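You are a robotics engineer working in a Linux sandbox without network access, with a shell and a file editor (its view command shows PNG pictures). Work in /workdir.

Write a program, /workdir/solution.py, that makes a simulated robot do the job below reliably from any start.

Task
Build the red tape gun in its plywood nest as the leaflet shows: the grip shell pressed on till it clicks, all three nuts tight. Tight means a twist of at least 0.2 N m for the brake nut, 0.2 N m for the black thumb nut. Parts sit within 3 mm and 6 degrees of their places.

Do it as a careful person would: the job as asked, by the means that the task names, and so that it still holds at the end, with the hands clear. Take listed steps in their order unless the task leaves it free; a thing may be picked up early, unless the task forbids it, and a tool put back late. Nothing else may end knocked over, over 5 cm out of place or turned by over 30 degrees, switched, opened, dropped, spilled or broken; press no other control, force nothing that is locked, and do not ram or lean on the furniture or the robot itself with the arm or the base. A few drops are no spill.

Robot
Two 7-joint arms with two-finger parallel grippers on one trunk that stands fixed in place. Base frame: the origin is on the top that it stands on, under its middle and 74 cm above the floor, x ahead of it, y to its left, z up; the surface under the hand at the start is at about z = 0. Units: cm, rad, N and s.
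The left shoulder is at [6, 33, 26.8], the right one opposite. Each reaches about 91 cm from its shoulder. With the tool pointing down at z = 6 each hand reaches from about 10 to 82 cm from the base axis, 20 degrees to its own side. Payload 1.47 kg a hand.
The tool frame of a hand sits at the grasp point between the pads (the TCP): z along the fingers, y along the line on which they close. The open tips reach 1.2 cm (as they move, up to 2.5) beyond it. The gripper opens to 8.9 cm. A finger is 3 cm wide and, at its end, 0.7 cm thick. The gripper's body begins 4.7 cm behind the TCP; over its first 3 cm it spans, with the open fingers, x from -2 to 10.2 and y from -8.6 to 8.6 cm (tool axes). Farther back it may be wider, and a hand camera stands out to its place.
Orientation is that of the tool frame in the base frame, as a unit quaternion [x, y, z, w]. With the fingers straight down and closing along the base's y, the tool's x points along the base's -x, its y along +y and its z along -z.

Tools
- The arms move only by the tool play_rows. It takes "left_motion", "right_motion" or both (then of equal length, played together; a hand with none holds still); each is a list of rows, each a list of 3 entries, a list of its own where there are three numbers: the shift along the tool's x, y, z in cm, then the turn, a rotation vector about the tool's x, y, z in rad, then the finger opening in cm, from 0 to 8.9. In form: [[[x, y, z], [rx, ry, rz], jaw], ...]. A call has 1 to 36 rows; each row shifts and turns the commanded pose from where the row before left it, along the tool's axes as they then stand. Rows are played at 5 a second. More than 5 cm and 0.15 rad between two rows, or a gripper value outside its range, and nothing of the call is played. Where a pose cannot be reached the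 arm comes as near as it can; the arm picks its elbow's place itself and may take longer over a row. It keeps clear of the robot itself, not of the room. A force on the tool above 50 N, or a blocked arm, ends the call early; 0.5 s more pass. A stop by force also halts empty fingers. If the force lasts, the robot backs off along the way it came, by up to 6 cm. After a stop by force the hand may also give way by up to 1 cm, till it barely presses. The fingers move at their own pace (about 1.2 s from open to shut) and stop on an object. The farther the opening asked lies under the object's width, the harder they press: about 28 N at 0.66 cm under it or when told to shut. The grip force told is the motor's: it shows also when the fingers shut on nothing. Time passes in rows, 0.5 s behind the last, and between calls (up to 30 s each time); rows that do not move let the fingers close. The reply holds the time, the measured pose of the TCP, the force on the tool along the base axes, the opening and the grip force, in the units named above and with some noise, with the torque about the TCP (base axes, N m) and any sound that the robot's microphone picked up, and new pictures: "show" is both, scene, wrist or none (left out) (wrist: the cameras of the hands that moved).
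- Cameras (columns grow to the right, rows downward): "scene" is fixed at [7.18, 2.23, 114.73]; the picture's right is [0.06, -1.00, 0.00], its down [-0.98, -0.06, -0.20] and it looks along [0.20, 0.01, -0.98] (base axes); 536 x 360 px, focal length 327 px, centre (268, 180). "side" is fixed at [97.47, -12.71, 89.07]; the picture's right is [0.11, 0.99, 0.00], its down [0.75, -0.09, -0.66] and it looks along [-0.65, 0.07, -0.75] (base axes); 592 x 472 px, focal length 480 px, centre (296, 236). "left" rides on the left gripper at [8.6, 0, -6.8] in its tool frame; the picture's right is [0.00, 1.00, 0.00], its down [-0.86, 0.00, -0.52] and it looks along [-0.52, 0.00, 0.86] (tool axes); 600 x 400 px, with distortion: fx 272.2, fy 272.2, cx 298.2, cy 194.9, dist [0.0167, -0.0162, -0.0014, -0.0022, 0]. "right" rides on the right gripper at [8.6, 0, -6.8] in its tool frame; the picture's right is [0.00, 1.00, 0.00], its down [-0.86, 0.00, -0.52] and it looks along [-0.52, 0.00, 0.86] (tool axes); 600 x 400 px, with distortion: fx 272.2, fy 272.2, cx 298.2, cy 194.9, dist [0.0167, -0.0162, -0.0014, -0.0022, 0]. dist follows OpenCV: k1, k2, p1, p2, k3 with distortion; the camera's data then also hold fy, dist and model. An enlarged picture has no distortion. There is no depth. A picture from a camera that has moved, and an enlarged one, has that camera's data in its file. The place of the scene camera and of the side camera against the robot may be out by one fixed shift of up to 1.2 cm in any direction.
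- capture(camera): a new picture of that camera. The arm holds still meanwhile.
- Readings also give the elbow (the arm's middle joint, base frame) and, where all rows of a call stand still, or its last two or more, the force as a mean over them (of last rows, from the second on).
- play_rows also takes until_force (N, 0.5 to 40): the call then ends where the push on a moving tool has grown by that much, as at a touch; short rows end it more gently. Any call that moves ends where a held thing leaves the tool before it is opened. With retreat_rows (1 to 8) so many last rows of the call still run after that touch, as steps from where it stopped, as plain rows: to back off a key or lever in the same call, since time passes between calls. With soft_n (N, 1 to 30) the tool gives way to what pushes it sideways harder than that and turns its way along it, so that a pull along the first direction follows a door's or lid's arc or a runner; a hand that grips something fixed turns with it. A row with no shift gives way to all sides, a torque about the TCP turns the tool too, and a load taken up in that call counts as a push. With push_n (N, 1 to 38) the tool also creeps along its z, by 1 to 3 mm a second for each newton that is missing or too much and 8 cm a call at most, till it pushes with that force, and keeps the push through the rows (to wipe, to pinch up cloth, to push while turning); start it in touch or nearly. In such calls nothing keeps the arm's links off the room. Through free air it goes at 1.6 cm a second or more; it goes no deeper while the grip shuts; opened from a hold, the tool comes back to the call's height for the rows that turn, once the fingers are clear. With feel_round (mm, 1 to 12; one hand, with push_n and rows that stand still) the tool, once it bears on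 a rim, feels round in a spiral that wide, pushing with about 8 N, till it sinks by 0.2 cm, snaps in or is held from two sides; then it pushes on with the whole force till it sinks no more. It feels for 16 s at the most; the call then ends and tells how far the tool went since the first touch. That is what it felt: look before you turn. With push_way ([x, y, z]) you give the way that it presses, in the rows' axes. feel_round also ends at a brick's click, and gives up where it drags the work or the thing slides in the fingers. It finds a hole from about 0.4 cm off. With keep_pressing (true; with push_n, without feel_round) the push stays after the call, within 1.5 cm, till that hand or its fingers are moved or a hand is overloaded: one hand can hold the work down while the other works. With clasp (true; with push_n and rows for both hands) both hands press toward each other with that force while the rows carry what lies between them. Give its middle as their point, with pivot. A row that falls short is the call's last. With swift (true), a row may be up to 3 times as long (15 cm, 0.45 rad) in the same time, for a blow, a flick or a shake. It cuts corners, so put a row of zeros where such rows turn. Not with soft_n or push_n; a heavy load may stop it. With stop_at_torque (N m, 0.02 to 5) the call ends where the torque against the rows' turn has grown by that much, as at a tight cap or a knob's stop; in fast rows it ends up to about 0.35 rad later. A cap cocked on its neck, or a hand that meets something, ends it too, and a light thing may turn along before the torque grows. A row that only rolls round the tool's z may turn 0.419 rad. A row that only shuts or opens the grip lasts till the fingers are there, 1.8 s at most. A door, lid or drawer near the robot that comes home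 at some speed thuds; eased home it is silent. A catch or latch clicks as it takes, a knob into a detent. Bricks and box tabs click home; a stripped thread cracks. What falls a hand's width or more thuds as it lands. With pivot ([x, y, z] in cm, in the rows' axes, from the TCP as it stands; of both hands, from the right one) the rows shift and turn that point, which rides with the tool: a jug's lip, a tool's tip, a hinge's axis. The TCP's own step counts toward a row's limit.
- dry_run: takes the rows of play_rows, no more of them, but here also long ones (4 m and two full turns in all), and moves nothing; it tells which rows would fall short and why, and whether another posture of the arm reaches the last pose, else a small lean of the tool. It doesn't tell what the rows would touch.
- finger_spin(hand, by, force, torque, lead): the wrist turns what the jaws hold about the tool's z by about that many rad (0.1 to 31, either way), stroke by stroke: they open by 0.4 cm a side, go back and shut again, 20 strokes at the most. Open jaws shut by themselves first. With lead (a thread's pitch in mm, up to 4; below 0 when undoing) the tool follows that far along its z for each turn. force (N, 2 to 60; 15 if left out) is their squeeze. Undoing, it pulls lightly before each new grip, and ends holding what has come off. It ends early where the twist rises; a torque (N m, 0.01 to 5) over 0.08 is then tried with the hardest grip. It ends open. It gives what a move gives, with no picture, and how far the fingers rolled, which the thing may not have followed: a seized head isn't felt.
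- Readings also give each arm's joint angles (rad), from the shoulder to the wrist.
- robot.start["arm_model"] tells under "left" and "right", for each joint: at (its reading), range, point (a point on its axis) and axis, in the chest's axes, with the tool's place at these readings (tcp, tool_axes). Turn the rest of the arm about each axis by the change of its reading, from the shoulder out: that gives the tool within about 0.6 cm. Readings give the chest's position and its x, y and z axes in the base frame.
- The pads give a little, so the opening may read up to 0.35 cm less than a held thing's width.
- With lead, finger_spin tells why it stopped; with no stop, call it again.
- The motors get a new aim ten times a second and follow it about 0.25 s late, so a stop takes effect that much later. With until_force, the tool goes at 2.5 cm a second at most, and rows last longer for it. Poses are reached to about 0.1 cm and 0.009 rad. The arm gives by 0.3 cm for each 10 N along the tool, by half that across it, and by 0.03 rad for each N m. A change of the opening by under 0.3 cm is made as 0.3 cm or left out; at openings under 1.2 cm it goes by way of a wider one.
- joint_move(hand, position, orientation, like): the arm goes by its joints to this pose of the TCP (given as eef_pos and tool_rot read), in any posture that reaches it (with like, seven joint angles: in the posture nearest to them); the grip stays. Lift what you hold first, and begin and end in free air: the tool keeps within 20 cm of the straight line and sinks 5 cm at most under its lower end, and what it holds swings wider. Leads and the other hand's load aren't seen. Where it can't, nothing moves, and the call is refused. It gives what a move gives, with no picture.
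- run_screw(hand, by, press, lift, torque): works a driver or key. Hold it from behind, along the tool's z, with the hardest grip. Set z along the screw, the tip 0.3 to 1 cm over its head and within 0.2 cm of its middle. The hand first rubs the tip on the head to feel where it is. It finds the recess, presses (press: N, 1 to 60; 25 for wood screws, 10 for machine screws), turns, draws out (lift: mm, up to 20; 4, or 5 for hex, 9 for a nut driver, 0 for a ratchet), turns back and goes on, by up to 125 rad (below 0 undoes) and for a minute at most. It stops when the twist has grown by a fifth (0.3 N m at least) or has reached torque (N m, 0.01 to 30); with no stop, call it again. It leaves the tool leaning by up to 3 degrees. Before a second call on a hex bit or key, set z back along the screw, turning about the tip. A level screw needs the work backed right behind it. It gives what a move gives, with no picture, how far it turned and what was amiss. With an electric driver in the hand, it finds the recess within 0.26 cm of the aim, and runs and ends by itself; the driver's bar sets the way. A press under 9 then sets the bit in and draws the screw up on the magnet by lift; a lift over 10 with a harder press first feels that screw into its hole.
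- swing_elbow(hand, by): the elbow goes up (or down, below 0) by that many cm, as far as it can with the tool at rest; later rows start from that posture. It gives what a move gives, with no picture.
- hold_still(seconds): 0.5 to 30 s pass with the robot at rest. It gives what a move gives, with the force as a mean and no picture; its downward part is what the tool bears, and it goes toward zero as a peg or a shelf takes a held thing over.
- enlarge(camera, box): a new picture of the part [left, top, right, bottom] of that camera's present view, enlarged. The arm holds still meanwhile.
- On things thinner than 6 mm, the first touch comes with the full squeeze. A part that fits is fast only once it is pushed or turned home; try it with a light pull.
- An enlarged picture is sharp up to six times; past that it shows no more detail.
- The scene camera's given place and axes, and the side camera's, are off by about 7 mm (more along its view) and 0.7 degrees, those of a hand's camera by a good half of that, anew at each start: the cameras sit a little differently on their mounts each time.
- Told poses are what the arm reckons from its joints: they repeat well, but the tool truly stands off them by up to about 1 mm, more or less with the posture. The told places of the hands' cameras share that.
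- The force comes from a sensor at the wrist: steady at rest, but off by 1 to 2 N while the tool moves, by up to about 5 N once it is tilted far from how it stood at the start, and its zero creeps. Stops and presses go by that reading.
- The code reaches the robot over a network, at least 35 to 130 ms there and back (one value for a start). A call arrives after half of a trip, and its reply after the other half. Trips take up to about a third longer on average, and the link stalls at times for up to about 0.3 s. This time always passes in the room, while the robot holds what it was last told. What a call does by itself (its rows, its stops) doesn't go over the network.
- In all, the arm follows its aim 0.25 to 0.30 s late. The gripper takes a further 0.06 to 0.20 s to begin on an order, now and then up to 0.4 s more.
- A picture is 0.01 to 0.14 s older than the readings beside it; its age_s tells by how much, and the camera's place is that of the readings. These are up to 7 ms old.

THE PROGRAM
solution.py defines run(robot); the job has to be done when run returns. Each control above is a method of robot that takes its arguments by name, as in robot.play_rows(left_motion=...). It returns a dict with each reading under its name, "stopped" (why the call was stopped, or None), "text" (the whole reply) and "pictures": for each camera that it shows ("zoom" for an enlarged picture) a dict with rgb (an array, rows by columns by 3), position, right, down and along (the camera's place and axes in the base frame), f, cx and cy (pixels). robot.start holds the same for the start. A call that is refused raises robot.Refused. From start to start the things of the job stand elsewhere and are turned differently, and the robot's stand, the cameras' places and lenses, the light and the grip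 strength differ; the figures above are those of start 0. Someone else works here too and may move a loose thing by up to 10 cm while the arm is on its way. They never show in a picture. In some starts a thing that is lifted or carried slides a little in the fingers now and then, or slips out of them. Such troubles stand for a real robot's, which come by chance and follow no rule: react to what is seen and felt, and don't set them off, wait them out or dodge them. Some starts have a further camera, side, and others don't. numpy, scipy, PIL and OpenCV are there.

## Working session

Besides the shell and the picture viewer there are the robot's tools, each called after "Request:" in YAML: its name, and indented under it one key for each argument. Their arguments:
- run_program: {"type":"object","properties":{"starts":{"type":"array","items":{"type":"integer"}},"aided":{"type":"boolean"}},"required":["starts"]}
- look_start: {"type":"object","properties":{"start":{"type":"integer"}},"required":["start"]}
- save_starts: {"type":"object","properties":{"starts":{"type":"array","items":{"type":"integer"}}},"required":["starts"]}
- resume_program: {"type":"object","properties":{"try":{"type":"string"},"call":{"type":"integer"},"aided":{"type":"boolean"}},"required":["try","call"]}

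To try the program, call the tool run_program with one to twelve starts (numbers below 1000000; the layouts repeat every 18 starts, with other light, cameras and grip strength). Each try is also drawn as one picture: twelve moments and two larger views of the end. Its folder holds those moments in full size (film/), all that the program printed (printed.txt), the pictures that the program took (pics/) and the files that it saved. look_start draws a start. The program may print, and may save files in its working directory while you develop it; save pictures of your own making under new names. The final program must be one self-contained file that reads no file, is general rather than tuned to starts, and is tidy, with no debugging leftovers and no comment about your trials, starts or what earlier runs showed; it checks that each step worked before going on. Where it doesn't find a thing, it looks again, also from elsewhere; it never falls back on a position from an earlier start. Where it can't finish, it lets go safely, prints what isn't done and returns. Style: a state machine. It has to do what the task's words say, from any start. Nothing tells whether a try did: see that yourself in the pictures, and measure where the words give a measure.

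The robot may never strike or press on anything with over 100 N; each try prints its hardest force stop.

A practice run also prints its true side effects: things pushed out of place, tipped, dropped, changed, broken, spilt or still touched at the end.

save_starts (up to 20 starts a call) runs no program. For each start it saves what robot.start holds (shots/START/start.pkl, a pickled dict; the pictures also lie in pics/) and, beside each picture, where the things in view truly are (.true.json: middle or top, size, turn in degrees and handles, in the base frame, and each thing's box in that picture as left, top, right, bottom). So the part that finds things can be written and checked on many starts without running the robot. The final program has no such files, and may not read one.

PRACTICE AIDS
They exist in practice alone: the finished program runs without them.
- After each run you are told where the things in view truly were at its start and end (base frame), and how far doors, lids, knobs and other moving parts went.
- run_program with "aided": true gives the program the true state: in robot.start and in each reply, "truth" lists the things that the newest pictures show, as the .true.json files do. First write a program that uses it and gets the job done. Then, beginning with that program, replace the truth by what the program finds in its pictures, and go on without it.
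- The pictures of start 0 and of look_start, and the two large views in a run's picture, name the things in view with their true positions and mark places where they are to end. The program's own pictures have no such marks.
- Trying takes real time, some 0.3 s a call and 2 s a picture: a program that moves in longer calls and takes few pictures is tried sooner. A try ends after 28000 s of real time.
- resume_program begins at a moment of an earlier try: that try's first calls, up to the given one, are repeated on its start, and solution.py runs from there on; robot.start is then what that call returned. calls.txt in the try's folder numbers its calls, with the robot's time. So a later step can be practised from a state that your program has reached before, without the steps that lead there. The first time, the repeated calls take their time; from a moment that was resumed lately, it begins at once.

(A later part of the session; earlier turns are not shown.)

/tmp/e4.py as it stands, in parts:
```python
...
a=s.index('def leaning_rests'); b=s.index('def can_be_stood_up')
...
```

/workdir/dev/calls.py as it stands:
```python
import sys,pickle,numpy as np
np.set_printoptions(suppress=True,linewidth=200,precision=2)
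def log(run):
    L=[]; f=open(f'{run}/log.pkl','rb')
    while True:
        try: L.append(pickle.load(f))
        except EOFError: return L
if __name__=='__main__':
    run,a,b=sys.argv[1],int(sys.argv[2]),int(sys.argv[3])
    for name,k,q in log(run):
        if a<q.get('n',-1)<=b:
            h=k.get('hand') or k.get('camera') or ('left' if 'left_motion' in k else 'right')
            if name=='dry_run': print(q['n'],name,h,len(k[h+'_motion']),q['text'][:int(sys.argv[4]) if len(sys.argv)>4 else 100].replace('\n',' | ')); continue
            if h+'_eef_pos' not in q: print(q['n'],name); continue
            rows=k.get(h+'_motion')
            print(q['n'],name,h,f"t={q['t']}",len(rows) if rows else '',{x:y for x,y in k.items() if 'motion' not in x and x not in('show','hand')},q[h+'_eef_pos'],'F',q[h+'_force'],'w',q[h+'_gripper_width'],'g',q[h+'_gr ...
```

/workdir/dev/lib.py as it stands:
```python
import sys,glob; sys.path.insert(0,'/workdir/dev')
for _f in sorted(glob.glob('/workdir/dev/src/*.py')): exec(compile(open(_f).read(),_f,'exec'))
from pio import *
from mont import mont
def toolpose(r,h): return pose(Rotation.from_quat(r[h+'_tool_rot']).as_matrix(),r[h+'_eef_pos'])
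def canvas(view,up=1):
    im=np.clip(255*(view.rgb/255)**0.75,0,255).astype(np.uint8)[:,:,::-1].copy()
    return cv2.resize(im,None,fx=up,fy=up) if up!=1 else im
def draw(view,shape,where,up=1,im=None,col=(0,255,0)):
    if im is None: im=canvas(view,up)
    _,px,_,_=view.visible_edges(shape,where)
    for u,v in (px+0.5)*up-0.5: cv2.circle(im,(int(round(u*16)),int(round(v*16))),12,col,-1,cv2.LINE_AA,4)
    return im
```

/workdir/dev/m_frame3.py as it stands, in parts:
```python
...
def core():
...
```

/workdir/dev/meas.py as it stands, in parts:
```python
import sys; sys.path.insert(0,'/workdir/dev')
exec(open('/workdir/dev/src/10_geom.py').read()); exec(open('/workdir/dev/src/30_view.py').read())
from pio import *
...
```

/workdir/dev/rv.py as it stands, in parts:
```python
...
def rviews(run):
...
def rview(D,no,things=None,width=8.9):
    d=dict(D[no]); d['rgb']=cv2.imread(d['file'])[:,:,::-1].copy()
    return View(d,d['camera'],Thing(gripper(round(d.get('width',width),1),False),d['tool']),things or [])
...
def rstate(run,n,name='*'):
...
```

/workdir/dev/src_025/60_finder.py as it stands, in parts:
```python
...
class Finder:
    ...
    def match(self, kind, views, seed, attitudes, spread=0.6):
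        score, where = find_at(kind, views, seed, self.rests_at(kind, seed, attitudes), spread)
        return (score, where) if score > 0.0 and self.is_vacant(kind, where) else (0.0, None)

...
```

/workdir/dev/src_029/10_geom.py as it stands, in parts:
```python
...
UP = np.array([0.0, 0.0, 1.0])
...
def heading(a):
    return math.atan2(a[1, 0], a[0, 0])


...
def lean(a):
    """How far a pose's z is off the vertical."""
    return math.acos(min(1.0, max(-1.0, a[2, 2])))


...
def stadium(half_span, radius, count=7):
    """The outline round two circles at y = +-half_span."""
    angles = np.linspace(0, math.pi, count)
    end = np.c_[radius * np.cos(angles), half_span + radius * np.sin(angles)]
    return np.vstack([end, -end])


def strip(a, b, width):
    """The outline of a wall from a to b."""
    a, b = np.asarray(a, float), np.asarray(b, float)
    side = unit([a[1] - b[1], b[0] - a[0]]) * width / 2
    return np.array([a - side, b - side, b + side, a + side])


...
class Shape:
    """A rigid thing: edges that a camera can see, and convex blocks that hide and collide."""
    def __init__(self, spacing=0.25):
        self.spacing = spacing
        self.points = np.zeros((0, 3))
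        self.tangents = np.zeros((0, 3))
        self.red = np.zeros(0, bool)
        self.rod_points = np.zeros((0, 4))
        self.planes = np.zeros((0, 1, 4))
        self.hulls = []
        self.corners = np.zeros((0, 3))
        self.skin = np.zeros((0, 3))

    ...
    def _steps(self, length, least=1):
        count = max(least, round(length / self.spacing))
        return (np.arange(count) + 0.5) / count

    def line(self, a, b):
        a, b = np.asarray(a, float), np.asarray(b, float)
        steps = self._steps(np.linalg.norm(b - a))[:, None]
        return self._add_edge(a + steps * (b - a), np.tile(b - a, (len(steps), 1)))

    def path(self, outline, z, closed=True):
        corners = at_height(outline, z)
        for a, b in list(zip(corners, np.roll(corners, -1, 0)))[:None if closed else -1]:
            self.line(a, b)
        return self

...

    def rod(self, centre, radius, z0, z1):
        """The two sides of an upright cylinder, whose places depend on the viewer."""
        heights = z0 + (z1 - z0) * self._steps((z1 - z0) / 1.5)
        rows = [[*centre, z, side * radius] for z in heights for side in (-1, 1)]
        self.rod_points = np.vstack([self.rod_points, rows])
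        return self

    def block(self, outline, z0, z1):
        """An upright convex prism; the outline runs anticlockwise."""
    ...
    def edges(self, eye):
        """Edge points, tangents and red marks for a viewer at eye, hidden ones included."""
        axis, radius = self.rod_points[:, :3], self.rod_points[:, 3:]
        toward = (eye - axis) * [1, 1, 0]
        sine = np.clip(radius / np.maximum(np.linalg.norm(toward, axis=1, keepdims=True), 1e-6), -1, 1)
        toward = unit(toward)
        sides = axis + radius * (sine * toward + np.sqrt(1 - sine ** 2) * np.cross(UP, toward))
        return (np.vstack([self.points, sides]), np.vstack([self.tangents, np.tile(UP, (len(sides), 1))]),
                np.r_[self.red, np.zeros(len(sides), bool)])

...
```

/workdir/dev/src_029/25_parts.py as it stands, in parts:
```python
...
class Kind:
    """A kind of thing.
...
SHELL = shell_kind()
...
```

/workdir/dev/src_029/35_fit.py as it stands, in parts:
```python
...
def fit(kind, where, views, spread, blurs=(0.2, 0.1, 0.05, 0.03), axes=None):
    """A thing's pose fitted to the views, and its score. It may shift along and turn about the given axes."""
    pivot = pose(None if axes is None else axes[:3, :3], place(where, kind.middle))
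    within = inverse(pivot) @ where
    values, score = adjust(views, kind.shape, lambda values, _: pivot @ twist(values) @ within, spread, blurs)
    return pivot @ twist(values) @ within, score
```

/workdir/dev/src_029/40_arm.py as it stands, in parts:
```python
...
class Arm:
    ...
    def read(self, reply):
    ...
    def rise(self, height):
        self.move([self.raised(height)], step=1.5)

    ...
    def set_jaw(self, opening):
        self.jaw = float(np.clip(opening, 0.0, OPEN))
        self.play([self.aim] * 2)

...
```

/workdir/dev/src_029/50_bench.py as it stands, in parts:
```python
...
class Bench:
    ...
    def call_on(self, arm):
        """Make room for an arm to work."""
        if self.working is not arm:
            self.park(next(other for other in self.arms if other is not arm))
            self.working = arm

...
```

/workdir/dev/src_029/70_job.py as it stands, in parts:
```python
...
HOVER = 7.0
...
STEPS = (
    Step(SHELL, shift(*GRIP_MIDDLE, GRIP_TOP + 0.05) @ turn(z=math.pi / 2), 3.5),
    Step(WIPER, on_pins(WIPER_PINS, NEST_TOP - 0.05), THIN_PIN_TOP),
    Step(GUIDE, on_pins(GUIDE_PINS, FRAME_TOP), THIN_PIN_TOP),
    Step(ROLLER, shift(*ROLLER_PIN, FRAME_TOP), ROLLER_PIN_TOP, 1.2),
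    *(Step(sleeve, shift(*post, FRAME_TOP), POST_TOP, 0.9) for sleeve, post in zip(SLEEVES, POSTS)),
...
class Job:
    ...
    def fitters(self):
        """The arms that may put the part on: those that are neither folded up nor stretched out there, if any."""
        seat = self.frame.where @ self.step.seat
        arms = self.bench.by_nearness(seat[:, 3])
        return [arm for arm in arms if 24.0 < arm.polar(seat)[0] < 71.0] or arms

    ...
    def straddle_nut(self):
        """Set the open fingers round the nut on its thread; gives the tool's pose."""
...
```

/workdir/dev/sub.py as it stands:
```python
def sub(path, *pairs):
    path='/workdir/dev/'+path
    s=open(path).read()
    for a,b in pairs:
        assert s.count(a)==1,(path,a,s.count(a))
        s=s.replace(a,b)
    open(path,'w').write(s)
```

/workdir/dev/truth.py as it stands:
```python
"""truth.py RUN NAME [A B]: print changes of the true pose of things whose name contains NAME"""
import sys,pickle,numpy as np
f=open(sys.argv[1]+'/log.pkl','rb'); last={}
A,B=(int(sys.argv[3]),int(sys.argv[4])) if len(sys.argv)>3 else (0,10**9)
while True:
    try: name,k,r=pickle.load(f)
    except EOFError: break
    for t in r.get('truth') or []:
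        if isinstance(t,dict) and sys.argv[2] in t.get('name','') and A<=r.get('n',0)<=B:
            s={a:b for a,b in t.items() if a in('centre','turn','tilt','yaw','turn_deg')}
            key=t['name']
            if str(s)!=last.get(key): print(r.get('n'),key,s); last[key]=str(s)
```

```bash
cd /workdir; python dev/truth.py runs/029_start18 shell 160 175 | cut -c1-120; python - <<'EOF'
import cv2,numpy as np
ims=[cv2.imread(f) for f in ('runs/029_start18/fit_046.jpg','runs/029_start18/fit_048.jpg')]
import glob
print([i.shape for i in ims])
cv2.imwrite('/tmp/a.png',np.hstack(ims))
EOF
grep -h -A2 "align grip shell" runs/02[3-9]_*/out.txt | grep "fit grip" | cut -c1-110 | paste - - | sed 's/fit grip shell//g; s/  */ /g' | cut -c1-150
```

```text
160 grip shell {'centre': [27.6, -35.7, 0.9], 'yaw': -155.0, 'tilt': 0}
162 grip shell {'centre': [27.5, -35.7, 0.9], 'yaw': -155.0, 'tilt': 0}
163 grip shell {'centre': [27.5, -35.6, 7.9], 'yaw': -155.0, 'tilt': 0}
165 grip shell {'centre': [32.7, -5.0, 6.4], 'yaw': -90.0, 'tilt': 0}
168 grip shell {'centre': [32.8, -5.5, 5.2], 'yaw': -90.0, 'tilt': 2}
169 grip shell {'centre': [32.8, -5.5, 4.8], 'yaw': -90.0, 'tilt': 2}
172 grip shell {'centre': [32.9, -5.4, 4.5], 'yaw': -90.0, 'tilt': 2}
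174 grip shell {'centre': [32.5, -5.3, 4.1], 'yaw': -91.0, 'tilt': 5}
[(396, 600, 3), (396, 600, 3)]
 v58 s=0.30 d=[-0.03 -0.01 -0.03] r=[-0.005 0.001 0.001]	 v58 s=0.39 d=[ 0.09 0.03 -0.23] r=[-0. 0.028 0.005]
 v66 s=0.31 d=[ 0.02 0.04 -0.05] r=[-0.001 0.021 0.002]	 v66 s=0.45 d=[ 0.08 0.05 -0.17] r=[ 0.008 0.034 -0.005]
 v49 s=0.39 d=[0.03 0.01 0. ] r=[ 0.002 0.013 -0. ]	 v49 s=0.35 d=[ 0.24 -0.03 -0.27] r=[-0.004 0.044 0.003]
 v52 s=0.40 d=[ 0. 0.01 -0.03] r=[ 0.003 0.012 -0.001]	 v52 s=0.46 d=[ 0.06 0.01 -0.13] r=[0.013 0.025 0.002]
 v52 s=0.40 d=[ 0.02 -0.01 -0.03] r=[-0.001 0.014 0.003]	 v52 s=0.43 d=[ 0.24 0.01 -0.05] r=[-0.019 0.014 -0.001]
 v57 s=0.39 d=[-0.05 -0. 0.01] r=[-0.003 0.004 0.002]	 v57 s=0.43 d=[0.11 0.02 0.08] r=[-0.016 -0.027 0.007]
 v58 s=0.33 d=[ 0.04 0.02 -0.02] r=[-0.005 -0.003 0.001]	 v58 s=0.37 d=[ 0.19 0.05 -0.33] r=[ 0.002 0.042 -0.001]
 v49 s=0.37 d=[ 0.04 0.01 -0.02] r=[ 0.004 0.007 -0.004]	 v49 s=0.37 d=[ 0.21 -0.02 -0.34] r=[ 0.002 0.05 -0.003]
 v121 s=0.32 d=[ 0.04 -0. -0.01] r=[ 0. 0.016 -0.001]	 v121 s=0.34 d=[ 0.08 -0.01 -0.07] r=[ 0.001 0.023 -0.004]
 v72 s=0.41 d=[-0.02 0.02 0. ] r=[ 0.007 0.012 -0.006]	 v72 s=0.41 d=[ 0.08 0.01 -0.21] r=[-0.004 0.044 0.001]
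 v63 s=0.32 d=[ 0.01 -0.01 0.03] r=[-0.002 0.008 0.005]	 v63 s=0.33 d=[ 0.07 0.02 -0.06] r=[-0.011 0.021 0.01 ]
 v81 s=0.30 d=[0. 0. 0.] r=[-0.003 -0.015 -0.001]	 v81 s=0.39 d=[ 0.16 -0.04 -0.18] r=[-0.02 0.005 -0.005]
 v83 s=0.34 d=[ 0.03 -0.01 0.01] r=[0.001 0.019 0.005]	 v83 s=0.39 d=[ 0.22 0.01 -0.14] r=[0.013 0.027 0.009]
 v46 s=0.26 d=[ 0.04 0.02 -0.03] r=[ 0. -0.004 -0.002]	 v46 s=0.43 d=[ 0.33 0.01 -0.4 ] r=[ 0.001 0.041 -0.006]
 v51 s=0.41 d=[ 0.01 -0. 0.02] r=[-0.001 0.001 -0.002]	 v51 s=0.41 d=[-0.01 0. 0.03] r=[-0.002 -0.001 -0.001]
 v65 s=0.34 d=[0.1 0.01 0.01] r=[0.001 0.012 0.008]	 v65 s=0.39 d=[ 0.21 -0.01 -0.15] r=[ 0.009 0.033 -0.002]
 v52 s=0.24 d=[ 0.03 -0.01 -0.03] r=[-0.005 0.003 0.005]	 v52 s=0.39 d=[ 0.25 0.03 -0.32] r=[0.005 0.04 0.001]
 v57 s=0.36 d=[ 0.02 -0. 0.01] r=[ 0. -0. -0.002]	 v57 s=0.36 d=[ 0.01 -0. 0.02] r=[ 0.001 -0.002 -0.002]
 v71 s=0.31 d=[ 0.09 0.02 -0.03] r=[-0.001 0.023 0.004]	 v71 s=0.38 d=[ 0.14 0.03 -0.11] r=[0. 0.033 0. ]
 v57 s=0.29 d=[-0.02 0.03 -0.04] r=[0.004 0.005 0. ]	 v57 s=0.37 d=[ 0.11 -0.02 -0.27] r=[ 0. 0.036 -0.002]
 v92 s=0.38 d=[ 0.01 -0.04 0.02] r=[-0. 0.001 -0.002]	 v92 s=0.35 d=[ 0.27 0.02 -0.22] r=[ 0.005 0.015 -0.001]
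```

View /tmp/a.png

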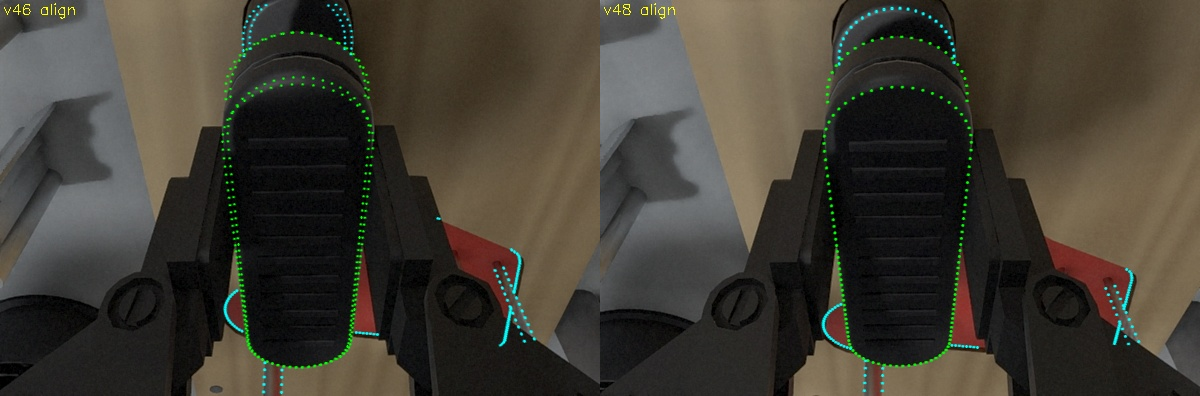

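```bash
cd /workdir; cat dev/rv.py | head -40; python - <<'EOF'
exec(open('/workdir/dev/rv.py').read())
ims=[]
for run,no in (('runs/029_start18',46),('runs/029_start28',52),('runs/029_start29',57),('runs/029_start44',92)):
    D=rviews(run); v=rview(D,no,[])
    im=np.clip(255*(v.rgb/max(60,np.percentile(v.rgb[80:340,200:400],90)*1.1))**0.7,0,255).astype(np.uint8)[:, 170:430, ::-1]
    ims.append(cv2.resize(im,None,fx=1.7,fy=1.7,interpolation=cv2.INTER_CUBIC))
cv2.imwrite('/tmp/a.png',np.hstack(ims))
EOF
```

```text
exec(open('/workdir/dev/lib.py').read())
import pickle,io
SLEEVE,SLEEVE2=SLEEVES; THUMB_NUT,THUMB_NUT2=THUMB_NUTS
np.set_printoptions(suppress=True,linewidth=200,precision=3)
def rviews(run):
    D=[]; f=open(f'{run}/views.pkl','rb')
    while True:
        try: D.append(pickle.load(f))
        except EOFError: break
    files=sorted(glob.glob(f'{run}/pics/*_zoom.png'),key=lambda f:int(os.path.basename(f).split('_')[0]))
    files=files[len(files)-len(D):]
    for d,fn in zip(D,files): d['file']=fn
    return D
def rview(D,no,things=None,width=8.9):
    d=dict(D[no]); d['rgb']=cv2.imread(d['file'])[:,:,::-1].copy()
    return View(d,d['camera'],Thing(gripper(round(d.get('width',width),1),False),d['tool']),things or [])
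class U(pickle.Unpickler):
    def persistent_load(s,p): return None if p[0]=='robot' else globals()[p[1]] if p[0]=='g' else np.zeros(p[1],np.uint8)
def rstate(run,n,name='*'):
    j=U(open(glob.glob(f'{run}/st_{n:04d}_{name}.pkl')[0],'rb')).load()[0]
    for a in j.bench.arms: a.__dict__.setdefault('ways_back',[]); a.__dict__.setdefault('wind_offset',WIND_OFFSET); a.__dict__.setdefault('is_flipped',False)
    j.finder.__dict__.setdefault('leaflet',next((t for t in j.bench.things if t.kind is LEAFLET),None))
    for pair in (SLEEVES,THUMB_NUTS):
        T=[t for t in j.bench.things if t.kind is pair[0]]
        if len(T)==2:
            T.sort(key=lambda t:(t in j.finder.loose,t is not j.part)); T[1].kind=pair[1]
    return j
```

View /tmp/a.png

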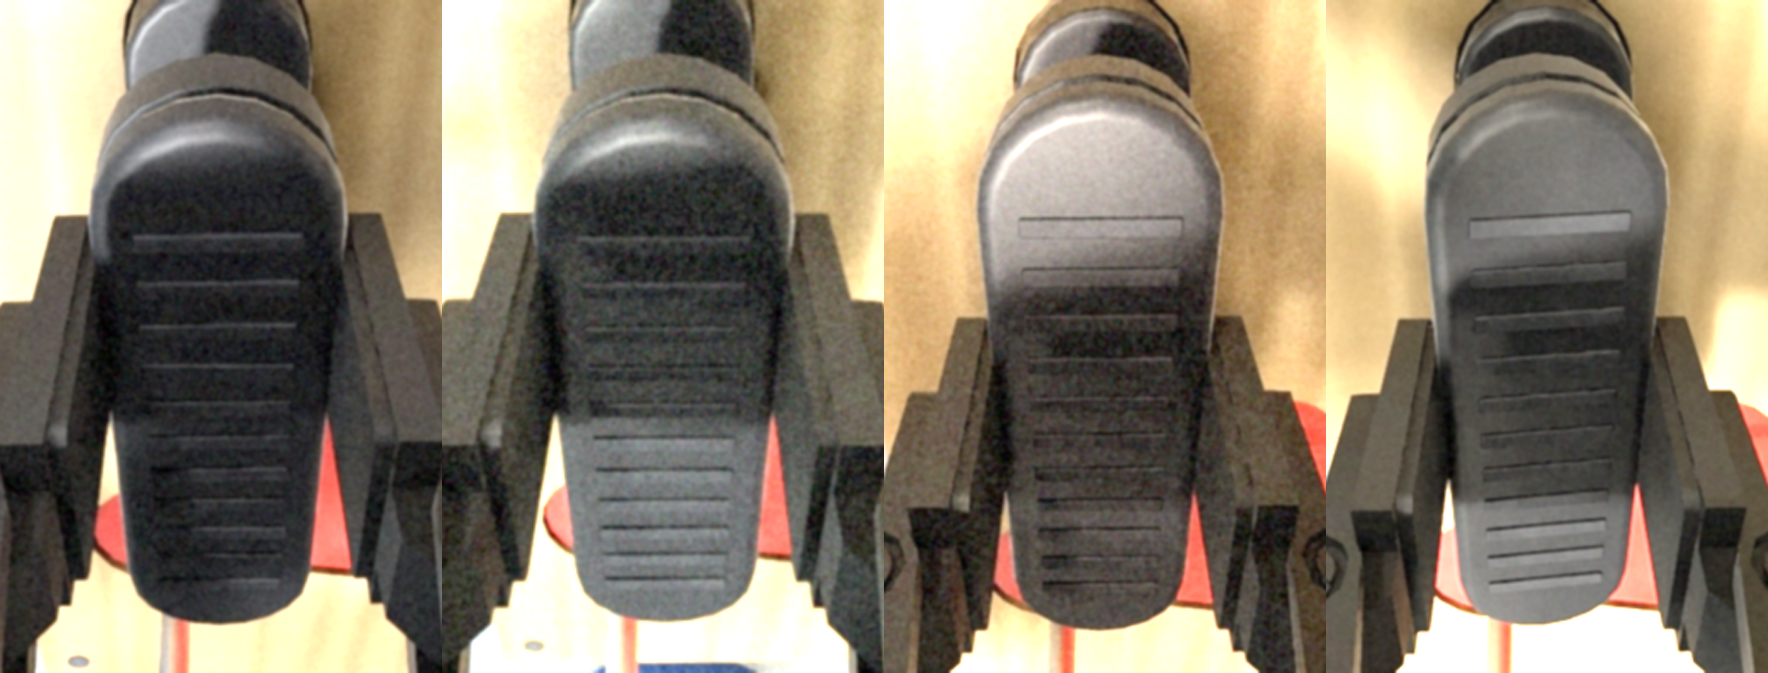

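```bash
cd /workdir; sed -n '/^\[643 /,/^\[853 /p' runs/029_start29/out.txt | sed 's/array//g; s/  */ /g' | cut -c1-190 | head -70; python dev/truth.py runs/029_start29 spring 640 700 | cut -c1-100
```

```text
[643 t=1350.9 cpu=153] approach brake spring
 pick left w=1.36 tilt=-0.00 aside=0.00 overlap=0.92 tcp=[14. -9.2 2.7] -> carry
[645 t=1355.6 cpu=155] locate brake spring
 fit brake spring v175 s=0.49 d=[-0.07 0.06 -0.01] r=[ 0. 0. -0.]
 fit brake spring v176 s=0.46 d=[ 0.02 -0.05 0. ] r=[0. 0. 0.001]
[648 t=1357.0 cpu=155] grasp brake spring
[652 t=1363.3 cpu=155] carry brake spring
[654 t=1366.5 cpu=156] align brake spring
 fit brake spring v177 s=0.31 d=[-0.05 -0.04 0.01] r=[ 0.001 -0.001 -0. ]
 fit brake spring v177 s=0.43 d=[-0.51 -0.04 0.44] r=[-0.004 -0.063 -0. ]
 fit frame v177 s=0.59 d=[ 0.13 0.13 -0.01] r=[ 0. 0.001 -0.002]
 fit frame v177 s=0.60 d=[ 0.14 0.13 -0.01] r=[ 0.001 0.001 -0.003]
 fit brake spring v179 s=0.40 d=[-0.01 -0.01 0.01] r=[-0.001 0. -0. ]
 fit brake spring v179 s=0.42 d=[-0.14 0.01 0.17] r=[ 0.004 -0.023 0.001]
 fit frame v179 s=0.47 d=[-0.05 -0.06 -0.01] r=[0. 0.001 0.001]
 fit frame v179 s=0.49 d=[-0.06 -0.06 -0.01] r=[-0. 0.001 0.004]
[661 t=1370.5 cpu=156] engage brake spring
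 mv l to z=11.46 err=[ 0.03 -0.03 0.25] rot=[ 0. -0.001 0. ] F=[-0.5 -0.1 0.9] w=1.44 TOUCH
 fit brake spring v181 s=0.36 d=[ 0.01 -0.01 0.01] r=[-0.001 0.004 -0. ]
 fit brake spring v181 s=0.41 d=[0. 0. 0.04] r=[-0.005 0.026 -0.001]
[663 t=1372.6 cpu=156] lower brake spring
 mv l to z=8.76 err=[0.02 0. 2.93] rot=[0. 0. 0.] F=[-0.5 -0.1 0.3] w=1.44 TOUCH
 mv l to z=11.86 err=[ 0. -0.01 0.05] rot=[0. 0. 0.] F=[-0.2 -0.3 0.4] w=1.44 
 mv l to z=8.76 err=[ 0.01 -0.04 2.9 ] rot=[0. 0. 0.] F=[-0.6 0. 1.3] w=1.44 TOUCH
 mv l to z=11.86 err=[0.02 0. 0. ] rot=[0. 0. 0.] F=[-0.5 -0.1 0.4] w=1.44 
 mv l to z=8.76 err=[-0.01 0.07 2.86] rot=[ 0.002 -0.001 0. ] F=[-0.6 -0.2 1.1] w=1.44 TOUCH
 FEEL moved [-0.02 0.02 0. ] in tool axes [-0.02 0.01 -0. ] 
 mv l to z=8.76 err=[0.02 0.1 2.88] rot=[ 0.003 0. -0.004] F=[-0.4 -0.2 1.2] w=1.41 TOUCH
[670 t=1396.7 cpu=156] let_go brake spring
[672 t=1399.7 cpu=156] inspect brake spring
 fit brake spring v182 s=0.41 d=[ 0.04 -0.09 1.73] r=[0.003] all: 0.41@1.7 0.38@2.3 0.27@1.4 0.26@3.2 0.25@2.9 0.24@1.0
[678 t=1405.4 cpu=157] nudge brake spring
 mv l to z=13.54 err=[-0.11 -0.02 0.05] rot=[ 0.003 0. -0.003] F=[-0.5 -0.3 1. ] w=1.04 
 mv l to z=9.10 err=[-0.05 0.06 -0.01] rot=[ 0.003 0. -0.002] F=[-0.5 0.1 0.3] w=1.04 
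 mv l to z=16.09 err=[-0.09 -0.02 -0.02] rot=[-0.002 0.001 -0.001] F=[-0.1 0. 0.5] w=1.04 
[682 t=1416.1 cpu=157] inspect brake spring
 fit brake spring v184 s=0.00 d=[0. 0. 0.] r=[0.001] all: 0.26@1.8 0.25@0.8 0.25@2.3 0.24@1.4 0.22@2.1 0.20@0.5
[694 t=1433.6 cpu=158] seek brake spring
 confirm brake spring [ 50.9 -11.5 2.2] 0.35 (([ 50.7, -11.2, 2.2]), ([-0.01, 0.99, 0.13])) v193 2s
 confirm brake spring [37.6 -5. 7.5] 0.3 (([38.9, -4.4, 6.9]), ([ 0.02, 0.94, -0.33])) v196 3s
 confirm brake spring [31.9 3.2 2.1] 0.35 (([31.2, 2.5, 2.3]), ([0.01, 0.89, 0.46])) v199 4s
 confirm brake spring [51.4 -4.5 2.1] 0.0 False v202 3s
 confirm brake spring [ 27.7 -10.1 0.6] 0.0 False v205 2s
 confirm brake spring [ 40.5 -10.1 0.6] 0.0 False v208 3s
 search brake spring None 51
 confirm brake spring [ -1.3 -34.7 2. ] 0.0 False v226 0s
 confirm brake spring [ -1.9 -32.7 1. ] 0.0 False v226 0s
 confirm brake spring [51.2 27.6 1.5] 0.47 (([52.6, 26.1, 3.5]), ([0.04, 0.96, 0.28])) v229 3s
 confirm brake spring [52.6 26.1 3.5] 0.49 (([52.5, 25.5, 3.5]), ([0.04, 0.95, 0.31])) v232 3s
 confirm brake spring [50.5 21.1 1.8] 0.38 (([51. , 19.5, 1.8]), ([ 0.01, 0.99, -0.14])) v235 3s
 search brake spring (([52.5, 25.5, 3.5]), 1.26) 56
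[853 t=1798.8 cpu=267] approach brake spring
640 brake spring {'centre': [13.8, -9.2, 2.2], 'yaw': -24.0, 'tilt': 0}
641 brake spring {'centre': [13.8, -9.2, 0.6], 'yaw': -24.0, 'tilt': 0}
652 brake spring {'centre': [13.9, -9.3, 7.7], 'yaw': -24.0, 'tilt': 0}
654 brake spring {'centre': [31.4, -2.8, 11.6], 'yaw': -9.0, 'tilt': 0}
657 brake spring {'centre': [31.5, -3.1, 11.3], 'yaw': -9.0, 'tilt': 3}
658 brake spring {'centre': [31.5, -3.1, 10.8], 'yaw': -9.0, 'tilt': 4}
661 brake spring {'centre': [31.5, -3.2, 10.4], 'yaw': -9.0, 'tilt': 4}
662 brake spring {'centre': [31.6, -3.2, 9.6], 'yaw': -8.0, 'tilt': 4}
664 brake spring {'centre': [31.6, -3.2, 9.6], 'yaw': -7.0, 'tilt': 0}
665 brake spring {'centre': [31.6, -3.2, 9.9], 'yaw': -7.0, 'tilt': 0}
666 brake spring {'centre': [31.6, -3.3, 9.6], 'yaw': -6.0, 'tilt': 1}
667 brake spring {'centre': [31.6, -3.3, 9.8], 'yaw': -6.0, 'tilt': 1}
668 brake spring {'centre': [31.6, -3.2, 9.6], 'yaw': -6.0, 'tilt': 1}
670 brake spring {'centre': [31.6, -3.1, 9.6], 'yaw': -6.0, 'tilt': 2}
671 brake spring {'centre': [31.6, -3.2, 9.0], 'yaw': 6.0, 'tilt': 50}
681 brake spring {'centre': [32.8, -5.0, 2.5], 'yaw': 121.0, 'tilt': 90}
```

```bash
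cd /workdir; cat > dev/t_slides.py <<'EOF'
"""true movement of parts in the hand between the lift and the first look (aided runs)"""
import sys,glob,re,numpy as np
sys.path.insert(0,'/workdir/dev')
from calls import log
from scipy.spatial.transform import Rotation as R
n_all=0
for run in sys.argv[1:]:
    try: L={q['n']:(name,k,q) for name,k,q in log(run) if 'n' in q}
    except Exception: continue
    st=[(int(m[1]),m[2],m[3].strip()) for m in (re.match(r'\[(\d+) t=.*?\] (\w+) (.*)',l) for l in open(run+'/out.txt')) if m]
    for i,(n,s,part) in enumerate(st[:-2]):
        if s!='grasp' or st[i+1][1] not in('carry','set_down'): continue
        n1=st[i+1][0]; n2=st[i+2][0]
        if n1 not in L or n1-1 not in L: continue
        h='left' if 'left_motion' in L[n1][1] else 'right'
        def loc(m,ref=None):
            if m not in L: return None
            q=L[m][2]
            if h+'_eef_pos' not in q: return None
            p=np.array(q[h+'_eef_pos']); Rm=R.from_quat(q[h+'_tool_rot']).as_matrix()
            T=[t for t in q.get('truth') or [] if part in t['name'] and np.linalg.norm(np.array(t['centre'])-p)<7]
            if not T: return None
            t=min(T,key=lambda t:np.linalg.norm(np.array(t['centre'])-p))
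            return (np.array(t['centre'])-p)@Rm,t['tilt'],q[h+'_gripper_width'],Rm
        a=loc(n1-1)
        if a is None: continue
        seq=[(m,loc(m)) for m in range(n1,n2+1)]; seq=[(m,x) for m,x in seq if x is not None and x[2]<a[2]+0.2 and x[2]>a[2]-0.4]
        if not seq: continue
        n_all+=1
        m,b=seq[-1]; d=b[0]-a[0]
        if np.abs(d).max()>0.17 or (abs(a[3][2,2])>0.99 and abs(b[3][2,2])>0.99 and abs(b[1]-a[1])>2): print(run[5:],n,part,st[i+1][1],'d',d.round(2),'tilt',a[1],b[1],'down',(-a[3][2]).round(1))
print(n_all,'carries')
EOF
python dev/t_slides.py runs/019_* runs/02[0-9]_* 2>&1 | cut -c1-130
```

```text
019_start8 700 tape roll carry d [ 0.05 -0.05  0.22] tilt 0 0 down [0. 0. 1.]
020_start1 246 tape wiper carry d [-0.03  0.2   0.01] tilt 1 1 down [ 0. -0.  1.]
020_start1 426 black thumb nut carry d [ 0.19 -0.06  0.08] tilt 0 0 down [ 0. -0.  1.]
020_start3 326 grip shell carry d [ 0.   -0.01  0.  ] tilt 0 4 down [ 0.  -0.1  1. ]
020_start3 1030 brake spring carry d [-0.02  0.   -0.  ] tilt 2 6 down [ 0. -0.  1.]
024_start14 181 grip shell carry d [-0.02  0.07  0.01] tilt 0 3 down [0.  0.1 1. ]
024_start16 192 grip shell set_down d [ 0.01 -0.    0.3 ] tilt 0 6 down [ 0.3 -0.   1. ]
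024_start7 627 brake spring carry d [-0.04  0.03 -0.  ] tilt 0 8 down [ 0. -0.  1.]
025_start2 421 grip shell carry d [ 0.03  0.01 -0.06] tilt 10 1 down [0.  0.1 1. ]
026_start0 280 tape wiper set_down d [0.   0.05 0.23] tilt 90 90 down [-0. -0.  1.]
026_start12 749 tape wiper set_down d [-0.09 -0.19 -0.03] tilt 90 0 down [-0.7 -0.2  0.7]
026_start12 1037 tape guide set_down d [ 0.22  0.02 -0.07] tilt 90 15 down [ 0.3 -0.4  0.9]
026_start15 397 tape wiper carry d [ 0.18 -0.02 -0.13] tilt 18 7 down [ 0.  -0.3  1. ]
026_start15 443 tape wiper carry d [ 0.09  0.17 -0.03] tilt 0 0 down [ 0. -0.  1.]
028_start22 291 grip shell carry d [-0.05  0.02  0.03] tilt 0 3 down [-0.   0.1  1. ]
028_start26 384 tape wiper set_down d [0.21 0.04 0.32] tilt 70 0 down [ 0.3 -0.1  1. ]
028_start26 419 tape wiper carry d [ 0.07 -0.02  0.05] tilt 0 3 down [-0. -0.  1.]
028_start26 2239 tape roll carry d [-0.09 -0.04  0.62] tilt 0 0 down [0. 0. 1.]
029_start18 221 grip shell carry d [ 0.02  0.03 -0.  ] tilt 0 3 down [-0. -0.  1.]
029_start44 352 grip shell carry d [ 0.1  -0.02 -0.06] tilt 0 6 down [-0.  -0.1  1. ]
029_start44 1065 brake spring set_down d [ 0.11  0.04 -0.19] tilt 0 0 down [-0. -0.  1.]
523 carries
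```

```bash
cd /workdir; sed -n '/^\[548 .*approach/,/^\[809 /p' runs/029_start44/out.txt | sed 's/array//g; s/  */ /g' | cut -c1-150 | grep -v "fit frame" | head -40; python dev/calls.py runs/029_start44 556 790 230 | awk '{k=$2" "$3; c[k]++} END{for(k in c) print k,c[k]}'; python dev/calls.py runs/029_start44 556 562 330 | cut -c1-380
```

```text
[548 t=1103.7 cpu=315] approach spacer sleeve
 pick left w=1.30 tilt=-0.45 aside=0.00 overlap=2.02 tcp=[13. 45.6 5.6] -> set_down
[566 t=1111.1 cpu=317] locate spacer sleeve
 fit spacer sleeve v143 s=0.80 d=[ 0.06 -0.03 0.01] r=[0.002 0.001 0.002]
 fit spacer sleeve v144 s=0.74 d=[ 0. -0.01 0.02] r=[ 0.001 -0. -0. ]
[569 t=1112.3 cpu=317] grasp spacer sleeve
[573 t=1119.5 cpu=317] set_down spacer sleeve
 fit spacer sleeve v145 s=0.55 d=[-0.02 -0. -0. ] r=[-0.001 0.001 0.002]
 fit spacer sleeve v145 s=0.55 d=[-0.03 -0. 0. ] r=[-0.002 0.002 0.002]
TROUBLE spacer sleeve set_down there is no free spot for the spacer sleeve
Trouble in set_down: there is no free spot for the spacer sleeve
[787 t=1119.5 cpu=333] recover spacer sleeve
 mv l to z=18.00 err=[ 0.03 0.01 -2.74] rot=[ 0. -0. -0.001] F=[0.3 1. 0.2] w=1.29 left hand out of reach, approached as far as the arm can: row 3 (ro
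[789 t=1157.0 cpu=333] carry spacer sleeve
[791 t=1161.3 cpu=333] align spacer sleeve
 fit spacer sleeve v146 s=0.65 d=[-0.03 0.01 -0.01] r=[-0.001 0.001 0.001]
 fit spacer sleeve v146 s=0.66 d=[-0.02 0.01 -0.02] r=[-0.001 -0.001 0.001]
 fit spacer sleeve v148 s=0.64 d=[-0.03 0.01 -0.01] r=[-0.001 0. 0.001]
 fit spacer sleeve v148 s=0.64 d=[-0.03 0.01 -0.02] r=[-0.001 -0.001 0.001]
[798 t=1165.3 cpu=334] engage spacer sleeve
 mv l to z=12.72 err=[-0.02 -0.03 0.01] rot=[-0.001 0.003 -0.001] F=[-0.9 1.1 0.1] w=1.26 
 fit spacer sleeve v150 s=0.64 d=[-0.03 0.01 -0.01] r=[-0. 0.001 0. ]
 fit spacer sleeve v150 s=0.65 d=[-0.02 0.01 -0.02] r=[-0. -0. 0.]
[800 t=1167.6 cpu=334] lower spacer sleeve
 mv l to z=6.80 err=[ 0.02 0.03 -0.04] rot=[-0.001 0.002 -0.001] F=[-0.6 1.2 -0.1] w=1.26 
[801 t=1172.6 cpu=334] let_go spacer sleeve
[803 t=1175.7 cpu=334] inspect spacer sleeve
 fit spacer sleeve v151 s=0.82 d=[ 0. 0.03 -0.03] r=[0.002] all: 0.82@-0.0 0.53@0.4 0.44@0.9 0.40@1.3 0.33@1.8 0.31@2.1
[809 t=1181.4 cpu=335] next_part spacer sleeve
dry_run left 223
play_rows left 8
enlarge  3
557 dry_run left 12 left hand would fall short: row 8 (row 8: the arm would meet the robot's body; short by 2.0 cm and 0.052 rad; another posture of the arm reaches the last pose)
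558 dry_run left 14 left hand would fall short: row 10 (row 10: the arm would meet the robot's body; short by 2.0 cm and 0.017 rad; another posture of the arm reaches the last pose)
559 dry_run left 21 left hand would fall short: row 21 (row 21: the arm would meet the robot's body; short by 3.5 cm and 0.0 rad; another posture of the arm reaches the last pose)
560 dry_run left 19 left hand would fall short: row 12, 13, 14, 15, 16, 17, 18, 19 (row 12: the arm would meet the robot's body; short by 1.0 cm and 0.0 rad; another posture of the arm reaches the last pose)
561 dry_run left 12 left hand would fall short: row 8 (row 8: the arm would meet the robot's body; short by 1.8 cm and 0.035 rad; another posture of the arm reaches the last pose)
562 dry_run left 14 left hand would fall short: row 10 (row 10: the arm would meet the robot's body; short by 1.8 cm and 0.017 rad; another posture of the arm reaches the last pose)
```

```bash
cd /workdir/dev; PYTHONPATH=. python - <<'EOF'
from sub import sub
sub('src/10_geom.py',
 ("        self.rod_points = np.zeros((0, 4))\n","        self.rods = np.zeros((0, 7))\n"),
 ('''    def rod(self, centre, radius, z0, z1):
        """The two sides of an upright cylinder, whose places depend on the viewer."""
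        heights = z0 + (z1 - z0) * self._steps((z1 - z0) / 1.5)
        rows = [[*centre, z, side * radius] for z in heights for side in (-1, 1)]
        self.rod_points = np.vstack([self.rod_points, rows])
        return self
''','''    def _add_rod(self, core, radius):
        """The two sides of something round about the edges of core; their places depend on the viewer."""
        rows = [[*point, *along, side * radius] for point, along in zip(core.points, core.tangents) for side in (-1, 1)]
        self.rods = np.vstack([self.rods, rows])
        return self

    def rod(self, centre, radius, z0, z1):
        return self._add_rod(Shape(1.5 * self.spacing).line((*centre, z0), (*centre, z1)), radius)

    def rounded_rim(self, outline, z, radius):
        return self._add_rod(Shape(self.spacing).path(outline, z), radius)
'''),
 ('''        axis, radius = self.rod_points[:, :3], self.rod_points[:, 3:]
        toward = (eye - axis) * [1, 1, 0]
''','''        axis, along, radius = np.hsplit(self.rods, [3, 6])
        toward = eye - axis - along * ((eye - axis) * along).sum(1, keepdims=True)
'''),
 ('''np.cross(UP, toward))
        return (np.vstack([self.points, sides]), np.vstack([self.tangents, np.tile(UP, (len(sides), 1))]),
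''','''np.cross(along, toward))
        return (np.vstack([self.points, sides]), np.vstack([self.tangents, along]),
'''))
EOF
cat > t_shell.py <<'EOF'
"""fit the shell's dimensions to recorded views (pose held to the table / the hand)"""
exec(open('/workdir/dev/rv.py').read())
from scipy.optimize import minimize
cases=[]
for run in sorted(glob.glob('runs/029_*')+glob.glob('runs/028_*')+glob.glob('runs/024_*')):
    D=rviews(run)
    for name in ('grasp','align'):
        for f in sorted(glob.glob(run+f'/st_*_{name}.pkl'))[:1]:
            n=int(f.split('st_')[1][:4]); j=rstate(run,n,name)
            if j.part.kind is not SHELL or lean(j.part.where)>0.03: continue
            if name=='grasp': ids=[d['no'] for d in D if d['state']<n][-2:]; w=j.part.where
            else: ids=[d['no'] for d in D if d['state']==n][:1]; w=j.arm.tool@j.pick.hold
            cases.append((name,w,[rview(D,i,[]) for i in ids]))
print(len(cases),flush=True)
def kind(p):
    span,r,rho,top,seam,foot=p
    st=lambda rr,c=13: stadium(span,rr,c)[::-1,::-1]
    s=Shape(0.25).rounded_rim(st(r-rho),top-rho,rho).path(st(r),foot).path(st(r),seam)
    s.block(st(r-0.04,7),0.05,top-rho).block(st(r-rho,7),top-rho,top-0.04)
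    return Kind('s',s)
def score(k,show=False):
    out=[]
    for name,w,views in cases:
        w2,s=fit(k,w,views,(0.2,0.2,0.01,0.002,0.002,0.03),(0.15,0.08,0.05,0.03)); out.append(s)
    if show: print(np.round(out,2))
    return np.mean(out)
print('old',score(SHELL,True),flush=True)
p=np.array([4.1,1.7,0.4,1.8,0.7,0.0]); best=score(kind(p),True); print(p,best,flush=True)
for step in (0.1,0.05,0.05,0.025):
    for i in range(6):
        for sgn in (1,-1):
            moved=False
            while True:
                q=p.copy(); q[i]+=sgn*step*(2 if i in(2,4) else 1 if i in(3,5) else .5); s=score(kind(q))
                if s>best: p,best,moved=q,s,True
                else: break
            if moved: break
    print(step,p,best,flush=True)
score(kind(p),True)
EOF
cd ..; nohup python dev/t_shell.py > /tmp/t_shell.txt 2>&1 &
cat > dev/exp/torque2.py <<'EOF'

def nut_yaw(r,thing):
    T=[t for t in r.get('truth') or [] if 'nut' in t['name'] and np.linalg.norm(np.array(t['centre'])-thing.centre)<1.5]
    return T[0]['yaw'] if T else None
def goto_nut(j,i):
    j.done=i; step=STEPS[i]
    j.part=next(t for t in j.bench.things if t.kind is step.kind)
    j.arm=arm=j.fitters()[0]; j.bench.call_on(arm); j.straddle_nut(); print('== nut',i); return arm
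def show(j,tag,r):
    a=j.arm; a.read(r)
    print(tag,f't={r["t"]} head={math.degrees(heading(a.tool)):.1f} nut={nut_yaw(r,j.part)} T={r[a.hand+"_torque"]} F={r[a.hand+"_force"]} w={a.width} g={r[a.hand+"_grip_force"]}',(r.get('stopped') or '')[:60],r.get('heard',''),flush=True)
def exp(j):
    R=j.robot; still=[[0,0,0],[0,0,0],0.0]
    arm=goto_nut(j,7); key=f'{arm.hand}_motion'; arm.set_jaw(0.0)
    show(j,'grip',R.play_rows(**{key:[still]*2},show='none'))
    show(j,'+0.08',R.play_rows(**{key:[[[0,0,0],[0,0,0.08],0.0]]},show='none'))
    for s in (0.5,0.5,0.5,1,2,4,8): show(j,'hold',R.hold_still(seconds=s))
    for T in (0.15,0.2,0.25,0.3,0.35,0.4,0.5):
        arm.set_jaw(3.4); arm.set_jaw(0.0)
        show(j,'regrip',R.play_rows(**{key:[still]*2},show='none'))
        show(j,f'stop {T}',R.play_rows(**{key:[[[0,0,0],[0,0,0.02],0.0]]*20},show='none',stop_at_torque=T))
    arm.set_jaw(3.8); arm.rise(HOVER)
    for i in (8,14):
        arm=goto_nut(j,i)
        show(j,'before',R.hold_still(seconds=0.5))
        for T in (0.32,0.4,0.5,0.6,0.8):
            r=R.finger_spin(hand=arm.hand,by=6.0,force=20.0,torque=T,lead=STEPS[i].pitch); show(j,f'spin {T}',r)
        arm.rise(HOVER)
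    j.done=len(STEPS)
EOF
python dev/build.py dev resume=runs/029_start18/st_0765_finish.pkl extra=dev/exp/torque2.py patch='globals().update(JOB=job)' stop='exp(job) or True'; sleep 20; cat /tmp/t_shell.txt
```

```text
2483 lines
20
[0.29 0.3  0.28 0.43 0.33 0.44 0.28 0.49 0.28 0.48 0.29 0.4  0.34 0.26 0.37 0.27 0.39 0.26 0.45 0.36]
old 0.3496711392727367
[0.35 0.31 0.44 0.6  0.34 0.57 0.34 0.63 0.27 0.42 0.44 0.61 0.38 0.4  0.54 0.37 0.51 0.39 0.36 0.38]
[4.1 1.7 0.4 1.8 0.7 0. ] 0.43333857766894324
0.1 [4.15 1.7  0.4  1.8  0.9  0.  ] 0.4393244250450037
0.05 [ 4.125  1.7    0.4    1.8    0.8   -0.1  ] 0.4542815722032244
0.05 [ 4.125  1.7    0.4    1.8    0.8   -0.1  ] 0.4542815722032244
0.025 [ 4.125  1.7    0.4    1.8    0.75  -0.15 ] 0.46147379194891025
[0.37 0.37 0.5  0.56 0.4  0.55 0.34 0.63 0.29 0.44 0.46 0.66 0.41 0.46 0.62 0.42 0.52 0.46 0.39 0.4 ]
```

```bash
cd /workdir; sed -i 's/span,r,rho,top,seam,foot=p/span,r,rho,top,seam,foot,r2,seam2=p/; s/\.path(st(r),foot)\.path(st(r),seam)/.path(st(r2),0.0).path(st(r2),seam).path(st(r),seam2)/; s/p=np.array(\[4.1,1.7,0.4,1.8,0.7,0.0\])/p=np.array([4.1,1.7,0.4,1.8,0.7,0.0,1.72,0.85])/; s/for i in range(6)/for i in (0,1,2,3,4,6,7)/; s/2 if i in(2,4)/2 if i in(2,4,7)/' dev/t_shell.py; nohup python dev/t_shell.py > /tmp/t_shell.txt 2>&1 &
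```

```text
(no output)
```

Request:
resume_program:
  try: "029_start18"
  call: 765
  aided: true

```text
start 18: the program ran to its end; ended at 2019 s after 64 calls; force stops 0; side effects: none; picture: runs/030_start18/film.png
truly, at the start (base frame, cm): brake pad middle [27.5, 23.0, 2.0], turned -90.0 degrees; tape hub middle [18.5, -22.3, 2.0], turned 118.0 degrees; blue tape roll middle [25.2, -52.4, 2.4], turned -86.0 degrees; brass washer middle [27.5, 11.2, 2.0], turned -90.0 degrees; tape guide middle [22.2, -7.6, 2.5], turned 26.0 degrees; tape wiper middle [63.6, 25.7, 2.5], turned 176.0 degrees; rubber roller middle [47.8, -19.3, 2.5], turned -171.0 degrees; spacer sleeve middle [39.5, 29.0, 2.6], turned 145.0 degrees; spacer sleeve middle [22.2, -1.5, 2.6], turned -153.0 degrees; side plate middle [42.0, -35.4, 1.4], turned -105.0 degrees; brake nut middle [51.0, -50.6, 0.8], turned -79.0 degrees; black thumb nut middle [37.2, -55.4, 0.8], turned -158.0 degrees; black thumb nut middle [15.7, -45.7, 0.8], turned -65.0 degrees; grip shell middle [27.6, -35.7, 0.9], turned -155.0 degrees; tape gun frame middle [36.5, -10.9, 5.0], turned -90.0 degrees; plate rest middle [42.3, -35.6, 0.6], turned -105.0 degrees
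truly, at the end (base frame, cm): brake pad middle [31.4, -17.7, 1.4], turned -137.0 degrees; tape hub middle [31.4, -17.7, 3.6], turned 56.0 degrees; blue tape roll middle [31.4, -17.7, 4.2], turned 1.0 degrees; brake spring middle [31.5, -17.6, 6.2], turned 96.0 degrees; brass washer middle [31.5, -17.6, 7.0], turned -128.0 degrees; tape guide middle [41.2, -14.4, 3.7], turned -91.0 degrees; tape wiper middle [43.1, -21.8, 3.9], turned -91.0 degrees; rubber roller middle [40.7, -16.6, 3.7], turned -172.0 degrees; spacer sleeve middle [39.6, -21.4, 3.8], turned 24.0 degrees; spacer sleeve middle [37.9, -11.5, 3.8], turned -94.0 degrees; side plate middle [40.4, -16.5, 6.5], turned -91.0 degrees; brake nut middle [31.5, -17.7, 7.9], turned -67.0 degrees; black thumb nut middle [39.6, -21.4, 7.4], turned 136.0 degrees; black thumb nut middle [37.9, -11.6, 7.5], turned -40.0 degrees; grip shell middle [32.8, -5.2, 3.6], turned -91.0 degrees; tape gun frame middle [36.5, -10.9, 5.0], turned -91.0 degrees
 last: finish 766
```

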